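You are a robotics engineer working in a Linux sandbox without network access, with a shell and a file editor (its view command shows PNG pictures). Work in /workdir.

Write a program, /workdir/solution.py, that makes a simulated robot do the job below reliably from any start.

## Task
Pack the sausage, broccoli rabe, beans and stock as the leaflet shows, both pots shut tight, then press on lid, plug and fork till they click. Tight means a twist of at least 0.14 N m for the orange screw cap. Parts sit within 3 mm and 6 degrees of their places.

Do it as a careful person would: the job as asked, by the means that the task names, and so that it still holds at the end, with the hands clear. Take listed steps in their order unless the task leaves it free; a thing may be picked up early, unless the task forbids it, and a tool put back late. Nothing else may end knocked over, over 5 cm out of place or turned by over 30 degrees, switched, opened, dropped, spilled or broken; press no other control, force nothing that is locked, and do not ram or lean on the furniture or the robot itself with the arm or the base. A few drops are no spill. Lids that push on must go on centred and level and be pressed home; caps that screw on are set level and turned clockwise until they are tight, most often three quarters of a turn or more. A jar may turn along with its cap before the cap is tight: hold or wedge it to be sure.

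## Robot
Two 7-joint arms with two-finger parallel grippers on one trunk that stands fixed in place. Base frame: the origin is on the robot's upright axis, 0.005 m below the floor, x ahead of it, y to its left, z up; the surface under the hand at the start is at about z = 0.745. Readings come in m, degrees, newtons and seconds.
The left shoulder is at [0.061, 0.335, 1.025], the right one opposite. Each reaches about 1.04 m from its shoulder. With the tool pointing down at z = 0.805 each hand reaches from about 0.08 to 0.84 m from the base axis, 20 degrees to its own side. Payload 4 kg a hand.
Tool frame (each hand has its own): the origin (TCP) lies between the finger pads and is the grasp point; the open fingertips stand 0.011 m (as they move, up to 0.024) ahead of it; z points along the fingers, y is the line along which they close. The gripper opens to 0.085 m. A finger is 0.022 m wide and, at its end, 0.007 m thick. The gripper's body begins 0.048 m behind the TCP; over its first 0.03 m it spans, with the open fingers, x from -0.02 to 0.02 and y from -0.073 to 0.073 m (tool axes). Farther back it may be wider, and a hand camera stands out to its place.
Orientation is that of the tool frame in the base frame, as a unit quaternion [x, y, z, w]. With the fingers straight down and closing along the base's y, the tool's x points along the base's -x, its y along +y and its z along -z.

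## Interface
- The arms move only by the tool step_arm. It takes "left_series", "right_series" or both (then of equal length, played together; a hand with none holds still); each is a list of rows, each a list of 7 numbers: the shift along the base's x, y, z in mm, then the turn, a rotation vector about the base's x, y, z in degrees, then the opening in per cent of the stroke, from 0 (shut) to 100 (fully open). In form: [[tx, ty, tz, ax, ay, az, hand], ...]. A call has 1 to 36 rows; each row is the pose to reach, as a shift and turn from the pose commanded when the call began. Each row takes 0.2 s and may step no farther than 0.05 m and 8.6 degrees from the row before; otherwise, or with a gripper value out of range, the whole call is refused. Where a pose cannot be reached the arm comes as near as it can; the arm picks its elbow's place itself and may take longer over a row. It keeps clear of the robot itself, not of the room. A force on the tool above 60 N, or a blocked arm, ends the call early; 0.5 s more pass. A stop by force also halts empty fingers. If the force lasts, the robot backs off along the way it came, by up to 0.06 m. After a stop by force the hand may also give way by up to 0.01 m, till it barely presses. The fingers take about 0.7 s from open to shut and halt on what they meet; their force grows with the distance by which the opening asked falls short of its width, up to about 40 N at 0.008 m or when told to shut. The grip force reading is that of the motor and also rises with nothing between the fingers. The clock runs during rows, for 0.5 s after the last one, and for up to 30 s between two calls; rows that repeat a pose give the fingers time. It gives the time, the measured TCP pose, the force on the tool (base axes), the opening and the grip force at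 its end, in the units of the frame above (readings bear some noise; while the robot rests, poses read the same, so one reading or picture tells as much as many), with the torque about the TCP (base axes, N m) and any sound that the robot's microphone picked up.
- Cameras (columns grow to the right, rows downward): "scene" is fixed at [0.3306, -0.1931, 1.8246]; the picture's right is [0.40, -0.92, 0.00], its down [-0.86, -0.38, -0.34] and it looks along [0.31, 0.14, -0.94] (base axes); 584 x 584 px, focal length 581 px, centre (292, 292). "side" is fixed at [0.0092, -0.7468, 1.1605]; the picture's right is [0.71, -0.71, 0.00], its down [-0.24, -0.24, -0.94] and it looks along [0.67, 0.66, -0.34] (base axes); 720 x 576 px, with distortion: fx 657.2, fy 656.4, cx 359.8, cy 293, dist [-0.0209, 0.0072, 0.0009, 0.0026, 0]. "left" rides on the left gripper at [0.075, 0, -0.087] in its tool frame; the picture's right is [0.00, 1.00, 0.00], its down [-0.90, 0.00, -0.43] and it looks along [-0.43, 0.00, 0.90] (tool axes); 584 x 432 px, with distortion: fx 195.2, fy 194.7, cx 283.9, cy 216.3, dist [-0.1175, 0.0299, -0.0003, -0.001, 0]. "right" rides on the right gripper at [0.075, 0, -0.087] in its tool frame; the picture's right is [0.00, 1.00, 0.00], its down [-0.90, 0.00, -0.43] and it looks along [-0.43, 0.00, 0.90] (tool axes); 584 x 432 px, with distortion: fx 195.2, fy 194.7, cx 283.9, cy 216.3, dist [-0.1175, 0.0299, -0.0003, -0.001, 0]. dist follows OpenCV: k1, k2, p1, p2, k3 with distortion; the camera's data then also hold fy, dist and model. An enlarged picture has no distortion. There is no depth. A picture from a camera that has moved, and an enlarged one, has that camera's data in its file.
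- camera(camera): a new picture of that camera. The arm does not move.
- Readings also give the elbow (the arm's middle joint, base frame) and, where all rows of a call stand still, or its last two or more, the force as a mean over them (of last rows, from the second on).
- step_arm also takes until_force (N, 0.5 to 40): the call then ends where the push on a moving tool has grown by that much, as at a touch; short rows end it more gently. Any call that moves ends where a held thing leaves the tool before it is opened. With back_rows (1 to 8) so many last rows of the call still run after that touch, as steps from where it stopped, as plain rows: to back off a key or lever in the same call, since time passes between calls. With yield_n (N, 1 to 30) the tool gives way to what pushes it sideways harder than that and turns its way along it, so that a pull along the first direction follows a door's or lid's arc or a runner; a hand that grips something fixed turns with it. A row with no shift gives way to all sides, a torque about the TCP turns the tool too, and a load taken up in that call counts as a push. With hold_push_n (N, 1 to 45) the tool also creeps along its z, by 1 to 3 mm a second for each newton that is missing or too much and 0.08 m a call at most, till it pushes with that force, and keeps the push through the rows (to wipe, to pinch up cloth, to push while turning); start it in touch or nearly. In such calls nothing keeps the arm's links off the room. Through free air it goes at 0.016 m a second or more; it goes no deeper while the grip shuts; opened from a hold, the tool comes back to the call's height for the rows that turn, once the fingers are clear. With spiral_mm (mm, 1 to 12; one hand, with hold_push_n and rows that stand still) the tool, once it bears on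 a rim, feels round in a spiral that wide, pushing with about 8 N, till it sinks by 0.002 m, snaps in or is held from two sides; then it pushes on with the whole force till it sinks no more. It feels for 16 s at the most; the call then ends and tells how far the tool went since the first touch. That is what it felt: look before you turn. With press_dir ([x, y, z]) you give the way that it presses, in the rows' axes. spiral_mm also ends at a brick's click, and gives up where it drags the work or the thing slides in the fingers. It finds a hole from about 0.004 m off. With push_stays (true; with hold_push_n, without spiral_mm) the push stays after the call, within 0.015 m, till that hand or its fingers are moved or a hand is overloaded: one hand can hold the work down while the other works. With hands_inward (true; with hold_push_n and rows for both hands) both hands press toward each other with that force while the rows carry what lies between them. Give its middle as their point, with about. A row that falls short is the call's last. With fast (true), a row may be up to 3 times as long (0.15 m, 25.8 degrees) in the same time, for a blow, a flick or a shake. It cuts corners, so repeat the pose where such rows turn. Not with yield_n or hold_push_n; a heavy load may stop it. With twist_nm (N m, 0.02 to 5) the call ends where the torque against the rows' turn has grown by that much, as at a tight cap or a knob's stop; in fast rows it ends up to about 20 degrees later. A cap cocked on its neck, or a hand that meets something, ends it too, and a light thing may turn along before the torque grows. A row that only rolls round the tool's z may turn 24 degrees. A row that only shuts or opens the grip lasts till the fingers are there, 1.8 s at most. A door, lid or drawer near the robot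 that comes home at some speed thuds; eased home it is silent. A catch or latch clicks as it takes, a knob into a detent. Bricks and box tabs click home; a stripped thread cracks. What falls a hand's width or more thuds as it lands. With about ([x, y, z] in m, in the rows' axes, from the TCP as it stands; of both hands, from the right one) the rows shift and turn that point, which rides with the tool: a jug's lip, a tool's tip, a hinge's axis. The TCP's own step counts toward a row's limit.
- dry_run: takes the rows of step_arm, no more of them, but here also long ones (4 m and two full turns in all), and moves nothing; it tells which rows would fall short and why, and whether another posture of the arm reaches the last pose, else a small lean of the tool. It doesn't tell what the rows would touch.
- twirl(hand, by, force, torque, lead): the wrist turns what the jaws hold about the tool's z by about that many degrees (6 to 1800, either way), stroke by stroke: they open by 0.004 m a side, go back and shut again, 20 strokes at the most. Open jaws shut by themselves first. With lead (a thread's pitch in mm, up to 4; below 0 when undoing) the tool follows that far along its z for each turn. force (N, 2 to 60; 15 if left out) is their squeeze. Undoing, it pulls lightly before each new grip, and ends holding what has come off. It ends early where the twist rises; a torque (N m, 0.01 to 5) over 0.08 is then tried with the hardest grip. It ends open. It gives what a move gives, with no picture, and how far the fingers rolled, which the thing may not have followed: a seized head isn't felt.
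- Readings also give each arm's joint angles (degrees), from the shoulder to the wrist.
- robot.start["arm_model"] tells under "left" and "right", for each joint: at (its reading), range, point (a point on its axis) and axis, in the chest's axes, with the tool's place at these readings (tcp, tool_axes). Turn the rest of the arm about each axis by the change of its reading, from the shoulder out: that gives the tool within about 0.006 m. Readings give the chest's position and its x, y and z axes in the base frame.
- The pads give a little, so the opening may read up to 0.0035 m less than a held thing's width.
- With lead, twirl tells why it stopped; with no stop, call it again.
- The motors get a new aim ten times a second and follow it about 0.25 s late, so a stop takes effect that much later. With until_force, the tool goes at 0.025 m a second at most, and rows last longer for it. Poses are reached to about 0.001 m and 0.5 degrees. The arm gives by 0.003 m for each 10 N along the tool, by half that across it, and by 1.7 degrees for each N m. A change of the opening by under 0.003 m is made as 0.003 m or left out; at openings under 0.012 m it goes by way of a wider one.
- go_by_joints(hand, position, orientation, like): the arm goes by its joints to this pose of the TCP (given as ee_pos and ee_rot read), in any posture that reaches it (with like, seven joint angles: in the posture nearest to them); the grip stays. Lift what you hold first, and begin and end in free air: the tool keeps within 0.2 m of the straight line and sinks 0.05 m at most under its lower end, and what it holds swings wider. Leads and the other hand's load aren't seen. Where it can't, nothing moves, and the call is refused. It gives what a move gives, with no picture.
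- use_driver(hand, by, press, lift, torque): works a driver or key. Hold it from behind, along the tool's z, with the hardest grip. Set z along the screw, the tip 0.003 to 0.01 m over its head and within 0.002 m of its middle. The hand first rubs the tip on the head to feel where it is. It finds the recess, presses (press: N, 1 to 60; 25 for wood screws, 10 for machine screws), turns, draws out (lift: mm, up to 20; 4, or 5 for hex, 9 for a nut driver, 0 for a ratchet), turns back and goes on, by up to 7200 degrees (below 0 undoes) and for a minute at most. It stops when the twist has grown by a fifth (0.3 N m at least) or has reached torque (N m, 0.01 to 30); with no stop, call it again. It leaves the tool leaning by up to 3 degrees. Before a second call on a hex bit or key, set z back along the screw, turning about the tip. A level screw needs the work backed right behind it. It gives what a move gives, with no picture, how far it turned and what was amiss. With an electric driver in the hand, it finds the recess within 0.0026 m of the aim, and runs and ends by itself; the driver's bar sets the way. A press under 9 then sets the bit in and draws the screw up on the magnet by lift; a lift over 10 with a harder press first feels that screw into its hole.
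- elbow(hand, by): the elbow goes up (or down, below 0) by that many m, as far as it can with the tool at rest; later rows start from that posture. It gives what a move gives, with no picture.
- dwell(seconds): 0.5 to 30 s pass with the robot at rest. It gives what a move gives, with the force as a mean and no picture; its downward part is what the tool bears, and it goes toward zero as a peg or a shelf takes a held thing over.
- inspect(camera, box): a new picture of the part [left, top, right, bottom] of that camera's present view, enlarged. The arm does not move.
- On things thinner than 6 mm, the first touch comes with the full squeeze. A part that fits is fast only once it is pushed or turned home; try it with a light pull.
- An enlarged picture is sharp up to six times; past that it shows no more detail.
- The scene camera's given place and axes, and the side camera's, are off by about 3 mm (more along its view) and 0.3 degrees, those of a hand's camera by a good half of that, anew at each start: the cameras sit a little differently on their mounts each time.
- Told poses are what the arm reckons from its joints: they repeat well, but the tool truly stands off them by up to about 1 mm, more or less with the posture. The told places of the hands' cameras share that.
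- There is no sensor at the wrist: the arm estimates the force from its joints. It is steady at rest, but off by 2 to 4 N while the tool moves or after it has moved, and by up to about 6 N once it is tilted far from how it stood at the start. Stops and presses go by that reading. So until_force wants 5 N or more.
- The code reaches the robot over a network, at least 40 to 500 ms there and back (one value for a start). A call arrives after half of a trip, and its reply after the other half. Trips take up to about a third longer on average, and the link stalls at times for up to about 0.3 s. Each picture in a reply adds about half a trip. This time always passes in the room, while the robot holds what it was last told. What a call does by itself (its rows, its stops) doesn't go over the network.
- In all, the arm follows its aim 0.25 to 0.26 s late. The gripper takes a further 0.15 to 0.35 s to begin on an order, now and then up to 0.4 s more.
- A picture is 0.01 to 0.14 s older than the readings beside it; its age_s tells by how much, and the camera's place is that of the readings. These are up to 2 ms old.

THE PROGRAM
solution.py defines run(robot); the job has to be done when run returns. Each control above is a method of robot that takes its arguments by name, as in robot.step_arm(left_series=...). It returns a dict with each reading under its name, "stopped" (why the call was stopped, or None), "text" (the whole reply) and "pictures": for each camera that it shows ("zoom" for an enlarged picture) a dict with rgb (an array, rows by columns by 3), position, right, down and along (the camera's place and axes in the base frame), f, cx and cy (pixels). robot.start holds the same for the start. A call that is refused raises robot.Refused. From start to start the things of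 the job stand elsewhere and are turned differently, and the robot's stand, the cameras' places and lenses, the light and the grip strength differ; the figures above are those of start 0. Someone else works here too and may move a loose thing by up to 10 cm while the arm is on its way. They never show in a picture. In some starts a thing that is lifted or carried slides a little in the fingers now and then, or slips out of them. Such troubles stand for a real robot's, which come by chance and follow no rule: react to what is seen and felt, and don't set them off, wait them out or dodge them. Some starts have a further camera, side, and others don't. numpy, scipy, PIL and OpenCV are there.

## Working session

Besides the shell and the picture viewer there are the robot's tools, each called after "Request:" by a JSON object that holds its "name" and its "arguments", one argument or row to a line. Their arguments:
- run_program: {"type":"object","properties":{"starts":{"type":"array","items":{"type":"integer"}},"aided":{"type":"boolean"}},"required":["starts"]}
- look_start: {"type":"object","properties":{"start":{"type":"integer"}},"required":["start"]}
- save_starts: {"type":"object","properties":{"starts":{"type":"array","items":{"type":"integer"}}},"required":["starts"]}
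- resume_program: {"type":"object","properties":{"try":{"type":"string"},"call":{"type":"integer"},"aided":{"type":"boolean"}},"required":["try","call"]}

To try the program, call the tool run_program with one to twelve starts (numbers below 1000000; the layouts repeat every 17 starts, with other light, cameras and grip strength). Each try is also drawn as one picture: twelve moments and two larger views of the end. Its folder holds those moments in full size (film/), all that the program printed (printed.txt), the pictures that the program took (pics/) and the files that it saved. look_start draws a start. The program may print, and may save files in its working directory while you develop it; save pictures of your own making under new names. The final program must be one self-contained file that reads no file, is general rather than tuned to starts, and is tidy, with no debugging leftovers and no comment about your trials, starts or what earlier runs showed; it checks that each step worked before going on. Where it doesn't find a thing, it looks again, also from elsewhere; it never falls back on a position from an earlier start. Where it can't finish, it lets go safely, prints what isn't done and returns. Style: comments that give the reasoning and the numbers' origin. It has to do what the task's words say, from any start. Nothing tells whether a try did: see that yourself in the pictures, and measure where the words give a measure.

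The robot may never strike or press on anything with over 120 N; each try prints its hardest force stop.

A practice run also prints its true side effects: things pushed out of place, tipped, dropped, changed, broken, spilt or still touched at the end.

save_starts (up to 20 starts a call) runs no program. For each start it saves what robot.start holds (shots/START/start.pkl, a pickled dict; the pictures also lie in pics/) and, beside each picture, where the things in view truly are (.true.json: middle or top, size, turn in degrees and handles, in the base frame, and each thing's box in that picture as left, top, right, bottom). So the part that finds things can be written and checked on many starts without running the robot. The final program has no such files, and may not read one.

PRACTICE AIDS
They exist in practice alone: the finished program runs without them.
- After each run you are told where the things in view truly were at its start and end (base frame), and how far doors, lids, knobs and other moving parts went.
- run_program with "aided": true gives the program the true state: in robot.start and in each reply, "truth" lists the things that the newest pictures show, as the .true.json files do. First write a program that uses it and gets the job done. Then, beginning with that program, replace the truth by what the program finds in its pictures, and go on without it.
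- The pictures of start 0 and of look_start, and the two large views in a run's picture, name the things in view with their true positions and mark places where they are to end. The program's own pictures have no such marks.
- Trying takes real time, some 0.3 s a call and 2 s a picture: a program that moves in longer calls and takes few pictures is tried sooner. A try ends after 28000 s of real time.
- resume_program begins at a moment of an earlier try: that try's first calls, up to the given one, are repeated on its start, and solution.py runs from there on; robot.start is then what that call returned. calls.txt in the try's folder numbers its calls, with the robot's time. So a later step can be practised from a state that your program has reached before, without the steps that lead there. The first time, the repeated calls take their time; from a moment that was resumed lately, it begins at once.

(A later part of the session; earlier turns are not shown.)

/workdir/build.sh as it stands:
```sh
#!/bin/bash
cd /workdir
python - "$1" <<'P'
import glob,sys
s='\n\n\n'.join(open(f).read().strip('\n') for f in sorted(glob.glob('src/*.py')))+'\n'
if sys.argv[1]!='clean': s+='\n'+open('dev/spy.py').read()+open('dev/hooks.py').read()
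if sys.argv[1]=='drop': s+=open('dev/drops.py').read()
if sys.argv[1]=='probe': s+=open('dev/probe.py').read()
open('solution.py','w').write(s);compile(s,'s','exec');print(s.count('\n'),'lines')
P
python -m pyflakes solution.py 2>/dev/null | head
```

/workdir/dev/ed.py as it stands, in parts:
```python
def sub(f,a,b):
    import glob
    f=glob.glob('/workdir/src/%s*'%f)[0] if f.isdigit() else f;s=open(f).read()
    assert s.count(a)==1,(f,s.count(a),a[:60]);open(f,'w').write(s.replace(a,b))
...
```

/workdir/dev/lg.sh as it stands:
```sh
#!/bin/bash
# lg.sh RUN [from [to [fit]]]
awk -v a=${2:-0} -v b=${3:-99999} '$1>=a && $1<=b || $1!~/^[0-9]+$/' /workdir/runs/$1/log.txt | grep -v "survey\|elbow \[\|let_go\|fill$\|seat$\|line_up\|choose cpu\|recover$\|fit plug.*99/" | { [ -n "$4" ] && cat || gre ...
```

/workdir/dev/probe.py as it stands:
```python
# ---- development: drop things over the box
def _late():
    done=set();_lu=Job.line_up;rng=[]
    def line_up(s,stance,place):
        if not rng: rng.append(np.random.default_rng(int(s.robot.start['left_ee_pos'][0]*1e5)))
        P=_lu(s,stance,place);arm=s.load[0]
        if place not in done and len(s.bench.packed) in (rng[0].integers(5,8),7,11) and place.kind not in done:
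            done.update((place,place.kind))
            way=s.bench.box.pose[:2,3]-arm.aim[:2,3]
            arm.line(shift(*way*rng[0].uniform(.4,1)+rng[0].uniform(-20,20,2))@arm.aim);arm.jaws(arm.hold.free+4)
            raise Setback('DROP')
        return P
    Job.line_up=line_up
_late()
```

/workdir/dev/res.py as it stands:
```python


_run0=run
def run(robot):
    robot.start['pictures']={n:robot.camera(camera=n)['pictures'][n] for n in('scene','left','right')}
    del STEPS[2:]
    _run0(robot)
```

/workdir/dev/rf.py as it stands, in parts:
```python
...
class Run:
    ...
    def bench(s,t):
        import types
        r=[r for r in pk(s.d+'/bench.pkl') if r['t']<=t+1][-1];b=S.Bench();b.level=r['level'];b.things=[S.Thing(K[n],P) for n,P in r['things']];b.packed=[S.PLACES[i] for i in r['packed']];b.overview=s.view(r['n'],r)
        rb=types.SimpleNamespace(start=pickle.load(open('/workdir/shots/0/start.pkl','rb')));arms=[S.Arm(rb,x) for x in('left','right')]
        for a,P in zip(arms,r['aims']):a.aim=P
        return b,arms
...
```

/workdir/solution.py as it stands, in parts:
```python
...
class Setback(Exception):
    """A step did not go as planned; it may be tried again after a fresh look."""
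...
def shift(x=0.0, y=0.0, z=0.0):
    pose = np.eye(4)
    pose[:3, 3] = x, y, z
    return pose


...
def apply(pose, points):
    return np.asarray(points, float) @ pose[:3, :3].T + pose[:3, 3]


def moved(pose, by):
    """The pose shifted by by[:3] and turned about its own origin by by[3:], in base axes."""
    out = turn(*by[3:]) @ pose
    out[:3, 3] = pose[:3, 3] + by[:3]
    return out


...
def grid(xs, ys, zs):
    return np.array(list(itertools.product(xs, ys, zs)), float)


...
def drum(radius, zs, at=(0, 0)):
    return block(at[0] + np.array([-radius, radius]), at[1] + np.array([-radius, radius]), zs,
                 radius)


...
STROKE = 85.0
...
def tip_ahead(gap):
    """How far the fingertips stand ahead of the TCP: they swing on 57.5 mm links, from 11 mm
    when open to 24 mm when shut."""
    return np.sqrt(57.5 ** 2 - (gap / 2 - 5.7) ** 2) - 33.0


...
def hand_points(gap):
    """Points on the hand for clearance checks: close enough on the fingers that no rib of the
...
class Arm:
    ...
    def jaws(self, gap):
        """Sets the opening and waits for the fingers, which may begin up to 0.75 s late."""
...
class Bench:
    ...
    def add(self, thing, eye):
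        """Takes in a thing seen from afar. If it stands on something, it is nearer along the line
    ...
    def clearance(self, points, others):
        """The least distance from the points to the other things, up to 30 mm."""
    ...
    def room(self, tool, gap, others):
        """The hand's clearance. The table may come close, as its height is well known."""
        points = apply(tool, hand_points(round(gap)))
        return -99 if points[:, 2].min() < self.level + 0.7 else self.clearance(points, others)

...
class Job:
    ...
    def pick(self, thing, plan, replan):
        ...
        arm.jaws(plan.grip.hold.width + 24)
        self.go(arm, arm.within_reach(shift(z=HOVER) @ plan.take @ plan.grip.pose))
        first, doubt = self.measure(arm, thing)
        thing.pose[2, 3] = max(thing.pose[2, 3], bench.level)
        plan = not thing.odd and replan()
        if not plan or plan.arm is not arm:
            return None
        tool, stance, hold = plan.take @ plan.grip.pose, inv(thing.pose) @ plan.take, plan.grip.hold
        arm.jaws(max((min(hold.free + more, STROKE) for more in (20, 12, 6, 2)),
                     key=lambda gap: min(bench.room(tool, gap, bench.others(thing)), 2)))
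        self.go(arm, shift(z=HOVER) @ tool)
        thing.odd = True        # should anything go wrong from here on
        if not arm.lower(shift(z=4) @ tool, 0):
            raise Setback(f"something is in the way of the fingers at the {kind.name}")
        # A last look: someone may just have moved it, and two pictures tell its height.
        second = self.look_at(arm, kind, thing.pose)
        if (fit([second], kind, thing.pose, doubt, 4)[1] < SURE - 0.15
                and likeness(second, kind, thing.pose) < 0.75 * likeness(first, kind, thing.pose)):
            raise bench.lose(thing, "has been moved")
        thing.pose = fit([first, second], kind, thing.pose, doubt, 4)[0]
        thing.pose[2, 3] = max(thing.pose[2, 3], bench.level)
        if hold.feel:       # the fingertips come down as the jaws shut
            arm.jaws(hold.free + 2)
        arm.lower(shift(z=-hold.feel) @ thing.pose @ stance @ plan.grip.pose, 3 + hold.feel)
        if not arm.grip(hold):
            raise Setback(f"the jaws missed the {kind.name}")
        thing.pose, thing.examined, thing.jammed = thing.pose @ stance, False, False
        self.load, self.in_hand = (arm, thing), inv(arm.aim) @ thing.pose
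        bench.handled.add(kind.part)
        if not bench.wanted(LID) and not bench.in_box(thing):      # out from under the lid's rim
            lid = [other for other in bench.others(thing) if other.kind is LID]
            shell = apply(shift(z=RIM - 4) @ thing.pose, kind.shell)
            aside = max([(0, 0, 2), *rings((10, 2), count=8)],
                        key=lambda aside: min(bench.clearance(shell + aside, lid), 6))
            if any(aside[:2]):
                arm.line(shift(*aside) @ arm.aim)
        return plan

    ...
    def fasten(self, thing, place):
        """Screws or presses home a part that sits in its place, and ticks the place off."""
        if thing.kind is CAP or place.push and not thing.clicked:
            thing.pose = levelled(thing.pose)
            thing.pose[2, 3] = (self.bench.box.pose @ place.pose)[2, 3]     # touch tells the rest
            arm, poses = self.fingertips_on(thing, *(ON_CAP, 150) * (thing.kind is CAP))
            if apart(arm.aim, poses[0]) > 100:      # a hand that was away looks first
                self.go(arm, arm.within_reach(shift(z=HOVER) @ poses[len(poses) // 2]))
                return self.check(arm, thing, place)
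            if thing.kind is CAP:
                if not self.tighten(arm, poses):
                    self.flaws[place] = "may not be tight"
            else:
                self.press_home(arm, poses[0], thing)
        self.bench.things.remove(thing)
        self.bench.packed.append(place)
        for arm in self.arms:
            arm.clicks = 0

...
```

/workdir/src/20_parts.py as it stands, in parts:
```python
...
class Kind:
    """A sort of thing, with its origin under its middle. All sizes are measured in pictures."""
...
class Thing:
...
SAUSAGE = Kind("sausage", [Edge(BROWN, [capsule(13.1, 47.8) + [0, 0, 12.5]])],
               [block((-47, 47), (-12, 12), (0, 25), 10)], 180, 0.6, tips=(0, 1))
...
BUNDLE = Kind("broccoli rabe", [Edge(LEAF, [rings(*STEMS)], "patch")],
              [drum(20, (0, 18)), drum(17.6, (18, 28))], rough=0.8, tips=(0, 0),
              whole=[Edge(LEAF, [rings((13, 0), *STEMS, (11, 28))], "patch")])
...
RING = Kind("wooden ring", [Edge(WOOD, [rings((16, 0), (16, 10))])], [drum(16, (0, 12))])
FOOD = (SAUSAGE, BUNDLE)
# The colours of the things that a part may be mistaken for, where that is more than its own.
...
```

```bash
cd /workdir && grep -c "PRINT Setback: something is in the way" runs/0[2-5]*/log.txt | grep -v ":0"; grep -c "in the way" runs/05[12]*/printed.txt | grep -v ":0"; cd dev; ./lg.sh 056_start368 990 1012 1 | head; sed -n 103,134p ../src/70_job.py; sed -n 60,159p ../src/60_bench.py; grep -n "^class Thing" -A16 ../src/20_parts.py; grep -n "^class Kind" -A22 ../src/20_parts.py
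```

```text
runs/021_start0/log.txt:2
runs/022_start0/log.txt:1
runs/023_start4/log.txt:11
runs/024_start4/log.txt:11
runs/026_start3/log.txt:1
runs/026_start9/log.txt:1
runs/031_start9/log.txt:1
runs/032_start301/log.txt:1
runs/032_start302/log.txt:2
runs/034_start318/log.txt:1
runs/041_start343/log.txt:1
runs/041_start346/log.txt:1
runs/048_start5037/log.txt:1
runs/050_start5045/log.txt:1
runs/056_start368/log.txt:12
runs/052_start363/printed.txt:1
 996 fit sausage #124 1 span 8 sup 1.0 d [0.6 -0.6 0.1 0 0 -0.1] err [0.7 -0.3 -0.8] tilt 0/45
 996 fit sausage #124 2 span 16 sup 0.99 d [0 0 0 0 0.2 0.1] err [0.7 -0.3 -0.8] tilt 0/45
 996 fit sausage #124 2 span 16 sup 0.99 d [-5.3 0.3 -1.2 1.2 24.8 0.1] err [0.6 -0.2 -0.8] tilt 0/45
 996 fit sausage #124 2 span 16 sup 0.99 d [5.2 -0.3 -1.1 -1.2 -24.5 0.1] err [0.7 -0.3 -0.8] tilt 0/45
 996 fit sausage #124 2 span 16 sup 1.0 d [-9.5 0.5 -4.5 2.4 49.4 0.1] err [0.6 -0.3 -0.8] tilt 1/45
 996 fit sausage #124 2 span 16 sup 0.99 d [9.5 -0.5 -4.4 -2.4 -49.1 0.1] err [0.8 -0.3 -0.7] tilt 1/45
 996 fit sausage #124 1 span 8 sup 1.0 d [-0.4 0.3 0.2 0 0 3.2] err [0.7 -0.3 -0.9] tilt 0/45
 996 fit sausage #124 2 span 16 sup 0.99 d [0 0 0.1 0 0.2 0.1] err [0.7 -0.2 -0.7] tilt 0/45
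 996 fit sausage #124 2 span 16 sup 0.99 d [-5.3 0.3 -1.1 1.2 24.7 0.1] err [0.6 -0.3 -0.8] tilt 0/45
 996 fit sausage #124 2 span 16 sup 0.99 d [5.2 -0.2 -1.0 -1.2 -24.5 0.1] err [0.7 -0.3 -0.7] tilt 0/45
    def overlook(self):
        """The scene picture with the arms out of the way."""
        self.park(self.arms)
        view = self.scene.look()
        self.scene.balance(view)
        view.keep_to_table(self.bench.level)
        return view

    def enlarge(self, kind, pose):
        return self.scene.look(apply(pose, kind.points), 25)

    def survey(self):
        """Finds all that is not packed yet in the scene picture. What is found is masked out,
        so the plainest things come first. The box's walls hide what lies in it."""
        bench = self.bench
        view = bench.overview = self.overlook()
        bench.backdrop = bench.backdrop or view
        self.find_box(view, self.enlarge)
        bench.things = [thing for thing in bench.things
                        if thing.kind in (BOX, RACK, LEAFLET) or bench.in_box(thing)
                        or thing.examined and not thing.odd
                        or likeness(view, thing.kind, thing.pose) > 0.3]
        bench.mask(view)
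        # A poor match for one small part may be another, so it waits till the good ones are in.
        small = (POT_LID, CAP, PLUG, BUNDLE, SAUSAGE, STOCK, BEANS, FORK, RING)
        for kinds, least in (((LEAFLET, LID, DIVIDER, BOARD), 0), (small, 0.6), (small, 0)):
            for kind in kinds:
                count = (bench.wanted(kind) if kind in HOLDS else 1) - len(bench.all(kind))
                for thing in self.spot(view, kind, count, least) if count > 0 else []:
                    bench.add(thing, view.eye)
                    view.cover(thing.kind, thing.pose)


class Bench:
    """What is known of the table and the things on it."""

    def __init__(self):
        self.level = 740.0      # the table top, until a hand camera has measured it
        self.things = []        # all that is not packed, the box too
        self.packed = []        # places that are filled
        self.ghosts = []        # what the scene camera showed and a close look did not
        self.upset = False      # whether anything may have fallen or been moved by now
        self.handled = set()    # the kinds of part that have been in the fingers
        self.overview = None    # the last scene picture with the arms out of the way
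        self.backdrop = None    # the first one, less all that was found in it

    def all(self, kind):
        return [thing for thing in self.things if kind in (thing.kind, thing.kind.upright)]

    @property
    def box(self):
        return self.all(BOX)[0]

    @property
    def top(self):
        """What a carried part has to pass over."""
        return self.level + max([RIM] + [place.pose[2, 3] + place.kind.height
                                         for place in self.packed])

    def wanted(self, kind):
        return sum(place.kind is kind and place not in self.packed for place in PLACES)

    def box_sign(self):
        """What shows where the box stands, and its pose on the box."""
        if not self.wanted(LID):
            return LID, shift(z=LID_TOP - 12.7)
        return BOX if self.wanted(DIVIDER) else DIVIDED_BOX, np.eye(4)

    def in_box(self, thing):
        x, y, _ = apply(inv(self.box.pose), thing.pose[:3, 3])
        return thing.kind is not BOX and abs(x) < 126 and abs(y) < 88

    def move_box(self, pose):
        """Takes in the box's new pose; what lies in it or on it has gone along."""
        change = pose @ inv(self.box.pose)
        for thing in [self.box, *filter(self.in_box, self.things)]:
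            thing.pose = change @ thing.pose

    def add(self, thing, eye):
        """Takes in a thing seen from afar. If it stands on something, it is nearer along the line
        of sight than it seemed."""
        if thing.kind in HOLDS and thing.kind not in (LID, DIVIDER):
            ground, sight = self.ground_round(thing), eye - thing.pose[:3, 3]
            rise = max(np.median(ground), ground.mean()) - self.level
            thing.pose = shift(*sight * rise / sight[2]) @ thing.pose
        thing.odd = self.upset or bool(thing.kind.upright)
        self.things.append(thing)

    def lose(self, thing, how):
        """Forgets where a thing is, and gives the setback to raise."""
        self.things.remove(thing)
        if not thing.examined:
            self.ghosts.append(thing)
        return Miss(f"the {thing.kind.name} {how}")

    def proof(self, kind):
        """The score that a sighting needs: more for each one that a close look has refuted."""
        return min(0.25 + 0.1 * sum(ghost.kind.part is kind.part for ghost in self.ghosts), 0.52)

    def haunted(self, thing):
        """Whether a sighting is of something else: a close look has twice failed to find such a
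        thing there, or it is taken for a part that was carried off but has lain there all along."""
        misses = sum(ghost.kind is thing.kind and apart(ghost.pose, thing.pose) < 15
                     for ghost in self.ghosts)
        return misses > 1 or (thing.kind.part in self.handled
                              and likeness(self.backdrop, thing.kind, thing.pose) > 0.25)

    def misfit(self, thing, place):
        """How far a part is from a place, as a share of the task's 3 mm and 6 degrees. A sausage
        may roll 2.3 mm to a rail whatever is done, so that counts for less. A divider's slots
        hold it true, and an end that has missed its slot is over 8 mm off."""
        if thing.kind is DIVIDER:
            ends = apply(inv(self.box.pose @ place.pose) @ thing.pose, [(-84, 0, 23), (84, 0, 23)])
            return max(*np.abs(ends[:, 1]) / 6, *(ends[:, 2] - 23 - place.proud) / 3)
        off = between(place.pose, inv(self.box.pose) @ thing.pose @ min(
            symmetries(thing.kind, False)[1][:360 // (thing.kind.period or 15)],
            key=lambda spin: -(thing.pose @ spin)[:3, 0] @ (self.box.pose @ place.pose)[:3, 0]))
        off *= [1, 0.7, 1, 0, 1, 1] if thing.kind is SAUSAGE else [1] * 5 + [thing.kind.period > 0]
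        return max(norm(off[:2]) / 3, norm(off[3:]) / 6, (off[2] - place.proud) / 3,
                   90 / 6 * bool(thing.kind.upright))

    def others(self, but):
        contents = [Thing(place.kind, self.box.pose @ place.pose) for place in self.packed]
        return [thing for thing in self.things + contents if thing is not but]

    def mask(self, view):
        """Leaves all that is known out of a picture, but for what is under the box lid: something
        may lie over that."""
        for thing in self.others(None):
            if thing in self.things or self.wanted(LID):
                view.cover(thing.kind, thing.pose)
        return view
118:class Thing:
119-    kind: Kind
120-    pose: np.ndarray
121-    odd: bool = False       # it may lie anyhow, so it has to be looked at from two sides
122-    examined: bool = False  # and that has been done
123-    clicked: bool = False
124-    jammed: bool = False    # it was pressed and did not click, so it has to be set anew
125-    corrections: int = 0    # how often it was to be set right in its place
126-    home: np.ndarray = None     # where it stood before the robot moved it out of the way
127-
128-
129-def capsule(radius, half_length):
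130-    levels = [(radius * np.cos(angle), end * (half_length - radius + radius * np.sin(angle)))
131-              for end in (-1, 1) for angle in np.radians([0, 20, 40, 60, 80])]
132-    return apply(turn(y=90), rings(*levels, count=24))
133-
134-
68:class Kind:
69-    """A sort of thing, with its origin under its middle. All sizes are measured in pictures."""
70-    name: str
71-    edges: list
72-    solids: list
73-    period: int = 0         # the turn after which it looks the same again; 0 if it is round
74-    rough: float = 0.2      # how far its outline may stray from the model
75-    marks: list = None      # edges that tell its two ends apart
76-    tips: tuple = (1, 1)    # whether its outline shows a tilt about its length, and its width
77-    whole: list = None      # its edges in full, for when it may lie anyhow
78-    upright: "Kind" = None  # for a part that has fallen over: the part,
79-    rest: np.ndarray = None     # and its pose as it lies
80-
81-    @cached_property
82-    def points(self):
83-        return np.vstack([piece for edge in self.edges for piece in edge.pieces])
84-
85-    @cached_property
86-    def shell(self):
87-        """Points all round the solids, no more than some 15 mm apart."""
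88-        points = []
89-        for x, y, z, half_x, half_y, half_z, corner in self.solids[:5]:
90-            loop = cv2.convexHull(np.float32(slab(half_x, half_y, corner, 0)[:, :2]))[:, 0]
```

```bash
cd /workdir/dev && cat > _e.py <<'P'
from ed import *
sub('20','''FOOD = (SAUSAGE, BUNDLE)''','''SNAG = Kind("unseen obstacle", [], [drum(4, (-30, 10))])
FOOD = (SAUSAGE, BUNDLE)''')
sub('60','''        self.upset = False      # whether''','''        self.snags = []         # where the fingers were stopped since a part was last taken
        self.upset = False      # whether''')
sub('60','''        """The hand's clearance. The table may come close, as its height is well known."""
        points = apply(tool, hand_points(round(gap)))
''','''        """The hand's clearance. The table may come close, as its height is well known. The first
        pair of snags doesn't count: that is mostly the part itself, which someone has moved."""
        points, others = apply(tool, hand_points(round(gap))), others + self.snags[2:]
''')
sub('70','''        arm.jaws(max((min(hold.free + more, STROKE) for more in (20, 12, 6, 2)),
''','''        margins = (6, 2) if bench.snags else (20, 12, 6, 2)
        arm.jaws(max((min(hold.free + more, STROKE) for more in margins),
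''')
sub('70','''            raise Setback(f"something is in the way of the fingers''','''            backs = grid([0], (-arm.gap / 2 - 12, arm.gap / 2 + 12), [tip_ahead(arm.gap)])
            bench.snags += [Thing(SNAG, shift(*back)) for back in apply(arm.pose, backs)]
            raise Setback(f"something is in the way of the fingers''')
sub('70','''        bench.handled.add(kind.part)
''','''        bench.handled.add(kind.part)
        bench.snags.clear()
''')
sub('70','''        self.bench.packed.append(place)
''','''        self.bench.packed.append(place)
        self.bench.snags.clear()
''')
P
python _e.py; sed -n 91,116p ../src/20_parts.py; cd ..; ./build.sh dev; cat dev/res.py >> solution.py
```

```text
            for a, b in zip(loop, np.roll(loop, -1, axis=0)):
                for at in np.linspace(a, b, int(norm(b - a) / 15) + 1, endpoint=False):
                    points += [(x + at[0], y + at[1], z + up * half_z) for up in (-1, 1)]
        return np.array(points)

    @cached_property
    def bounds(self):
        solids = np.array(self.solids)
        return (solids[:, :3] - solids[:, 3:6]).min(0), (solids[:, :3] + solids[:, 3:6]).max(0)

    @property
    def height(self):
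        return self.bounds[1][2]

    @property
    def part(self):
        return self.upright or self

    def fallen(self, rest, period, tips=(0, 1)):
        laid = [Edge(edge.colour, [apply(rest, piece) for piece in edge.pieces], edge.sort)
                for edge in self.whole or self.edges]
        x, y, z = np.sort(apply(rest, self.shell), axis=0)[[0, -1]].T
        solid = block(x, y, (0, z[1]), 0 if period else x[1])
        return Kind(self.name, laid, [solid], period, self.rough, None, tips, None, self, rest)


2623 lines
```

Request:
{"name": "resume_program", "arguments": {
  "try": "052_start368",
  "call": 290,
  "aided": true
}}

```text
start 368: the program ran to its end; ended at 1082 s after 163 calls; force stops 0; side effects: none; picture: runs/057_start368/film.png
truly, at the start (base frame, m): supper box middle [0.677, 0.146, 0.76], turned -80.0 degrees; divider middle [0.479, 0.139, 0.76], turned -9.0 degrees; divider middle [0.518, 0.133, 0.76], turned -9.0 degrees; browned sausage middle [0.698, -0.083, 0.757], turned -96.0 degrees; broccoli rabe bundle middle [0.593, -0.247, 0.746], turned -152.0 degrees; browned sausage middle [0.556, -0.097, 0.745], turned -148.0 degrees; broccoli rabe bundle middle [0.677, -0.18, 0.758], turned -66.0 degrees; browned sausage middle [0.878, -0.149, 0.745], turned 74.0 degrees; broccoli rabe bundle middle [0.505, -0.256, 0.746], turned 100.0 degrees; white bean pot middle [0.512, -0.03, 0.75], turned 20.0 degrees; chicken stock pot middle [0.461, -0.121, 0.754], turned 124.0 degrees; green pot lid middle [0.547, -0.158, 0.74], turned -82.0 degrees; orange screw cap middle [0.554, -0.236, 0.74], turned -81.0 degrees; box lid middle [0.616, 0.438, 0.749], turned -70.0 degrees; vent plug middle [0.424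, 0.078, 0.742], turned -34.0 degrees; travel fork middle [0.411, 0.437, 0.739], turned -84.0 degrees
truly, at the end (base frame, m): supper box middle [0.677, 0.146, 0.76], turned -80.0 degrees; divider middle [0.687, 0.093, 0.759], turned 100.0 degrees; divider middle [0.675, 0.16, 0.759], turned 100.0 degrees; browned sausage middle [0.611, 0.204, 0.749], turned -80.0 degrees; broccoli rabe bundle middle [0.593, -0.247, 0.746], turned -152.0 degrees; browned sausage middle [0.665, 0.213, 0.749], turned 101.0 degrees; broccoli rabe bundle middle [0.677, -0.18, 0.758], turned -66.0 degrees; browned sausage middle [0.718, 0.223, 0.749], turned -80.0 degrees; broccoli rabe bundle middle [0.505, -0.256, 0.746], turned 100.0 degrees; white bean pot middle [0.512, -0.03, 0.75], turned 20.0 degrees; chicken stock pot middle [0.461, -0.121, 0.754], turned 124.0 degrees; green pot lid middle [0.547, -0.158, 0.74], turned -82.0 degrees; orange screw cap middle [0.554, -0.236, 0.74], turned -81.0 degrees; box lid middle [0.616, 0.438, 0.749], turned -70.0 degrees; vent plug middle [0.424, 0.078, 0.742], turned -34.0 degrees; travel fork middle [0.411, 0.437, 0.739], turned -84.0 degrees
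```

```bash
cd /workdir && ./build.sh clean; awk 'length>100' solution.py; cd dev; ./lg.sh 057_start368 0 99999 | grep "pick\|PRINT\|#\|drag\|lower" | head -30; cd ..; cp -r src tmp/src_058
```

```text
2519 lines
 818 pick ===== divider left cost 3.42 [-21.0 672.3 781.9 0 0 26.5] [-20.6 668.3 786.4 0 0 30.8]
 872 pick -> REPLAN
 880 pick ===== divider right cost 9.84 [39.3 753.9 783.4 -14.7 -26.1 -29.4] [39.8 756.4 787.9 -14.7 -26.1 -29.4]
 906 pick -> REPLAN
 941 pick ===== sausage right cost 51.47 [14.0 822.7 764.2 -6.0 -20.1 73.5] [39.3 600.5 765.7 0 0 -41.7]
 962 lower -> True [0.1 0.3 -0.3 0.1 -0.1 0.2] F [-3.5 -0.4 -1.0] gap 48.5
 965 lower -> True [0.1 0.2 0 0.1 -0.1 0.2] F [-1.8 1.5 -1.2] gap 48.5
 968 pick -> gap 25.5 F 9.6 cost 39.22 [14.2 823.9 764.2 -5.9 -20.2 73.7] drop 0
 982 lower -> True [-0.3 -0.1 2.4 0 -0.1 0.2] F [-2.7 0.1 2.9] gap 25.3
 986 pick ===== sausage left cost 6.3 [-31.1 542.8 762.7 0 0 28.6] [-9.2 666.7 772.9 0 0 -70.5]
 1013 lower -> False [0.3 0 3.8 0.1 0.1 0.2] F [-0.8 0.2 -0.5] gap 48.5
 1013 PRINT Setback: something is in the way of the fingers at the sausage
 1036 pick ===== sausage left cost 6.29 [-30.7 540.6 762.5 0 0 28.3] [-9.2 666.7 772.9 0 0 -70.5]
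 1051 lower -> True [0.1 0.3 -0.1 0 0 0] F [-2.4 -1.4 -1.6] gap 35.2
 1053 lower -> True [0.5 -0.2 3.6 0.1 -0.2 0.1] F [-3.6 -0.9 3.5] gap 35.2
 1055 pick -> gap 24.5 F 4.8 cost 6.31 [-30.7 540.1 762.7 -0.1 0.2 28.3] drop 7.0
 1067 lower -> True [-0.3 0.2 -0.2 -0.2 -0.2 0.2] F [-1.0 -0.6 -2.7] gap 24.0
 1081 PRINT JUDGE 16 bro bro bro bea sto gre ora box plu for
```

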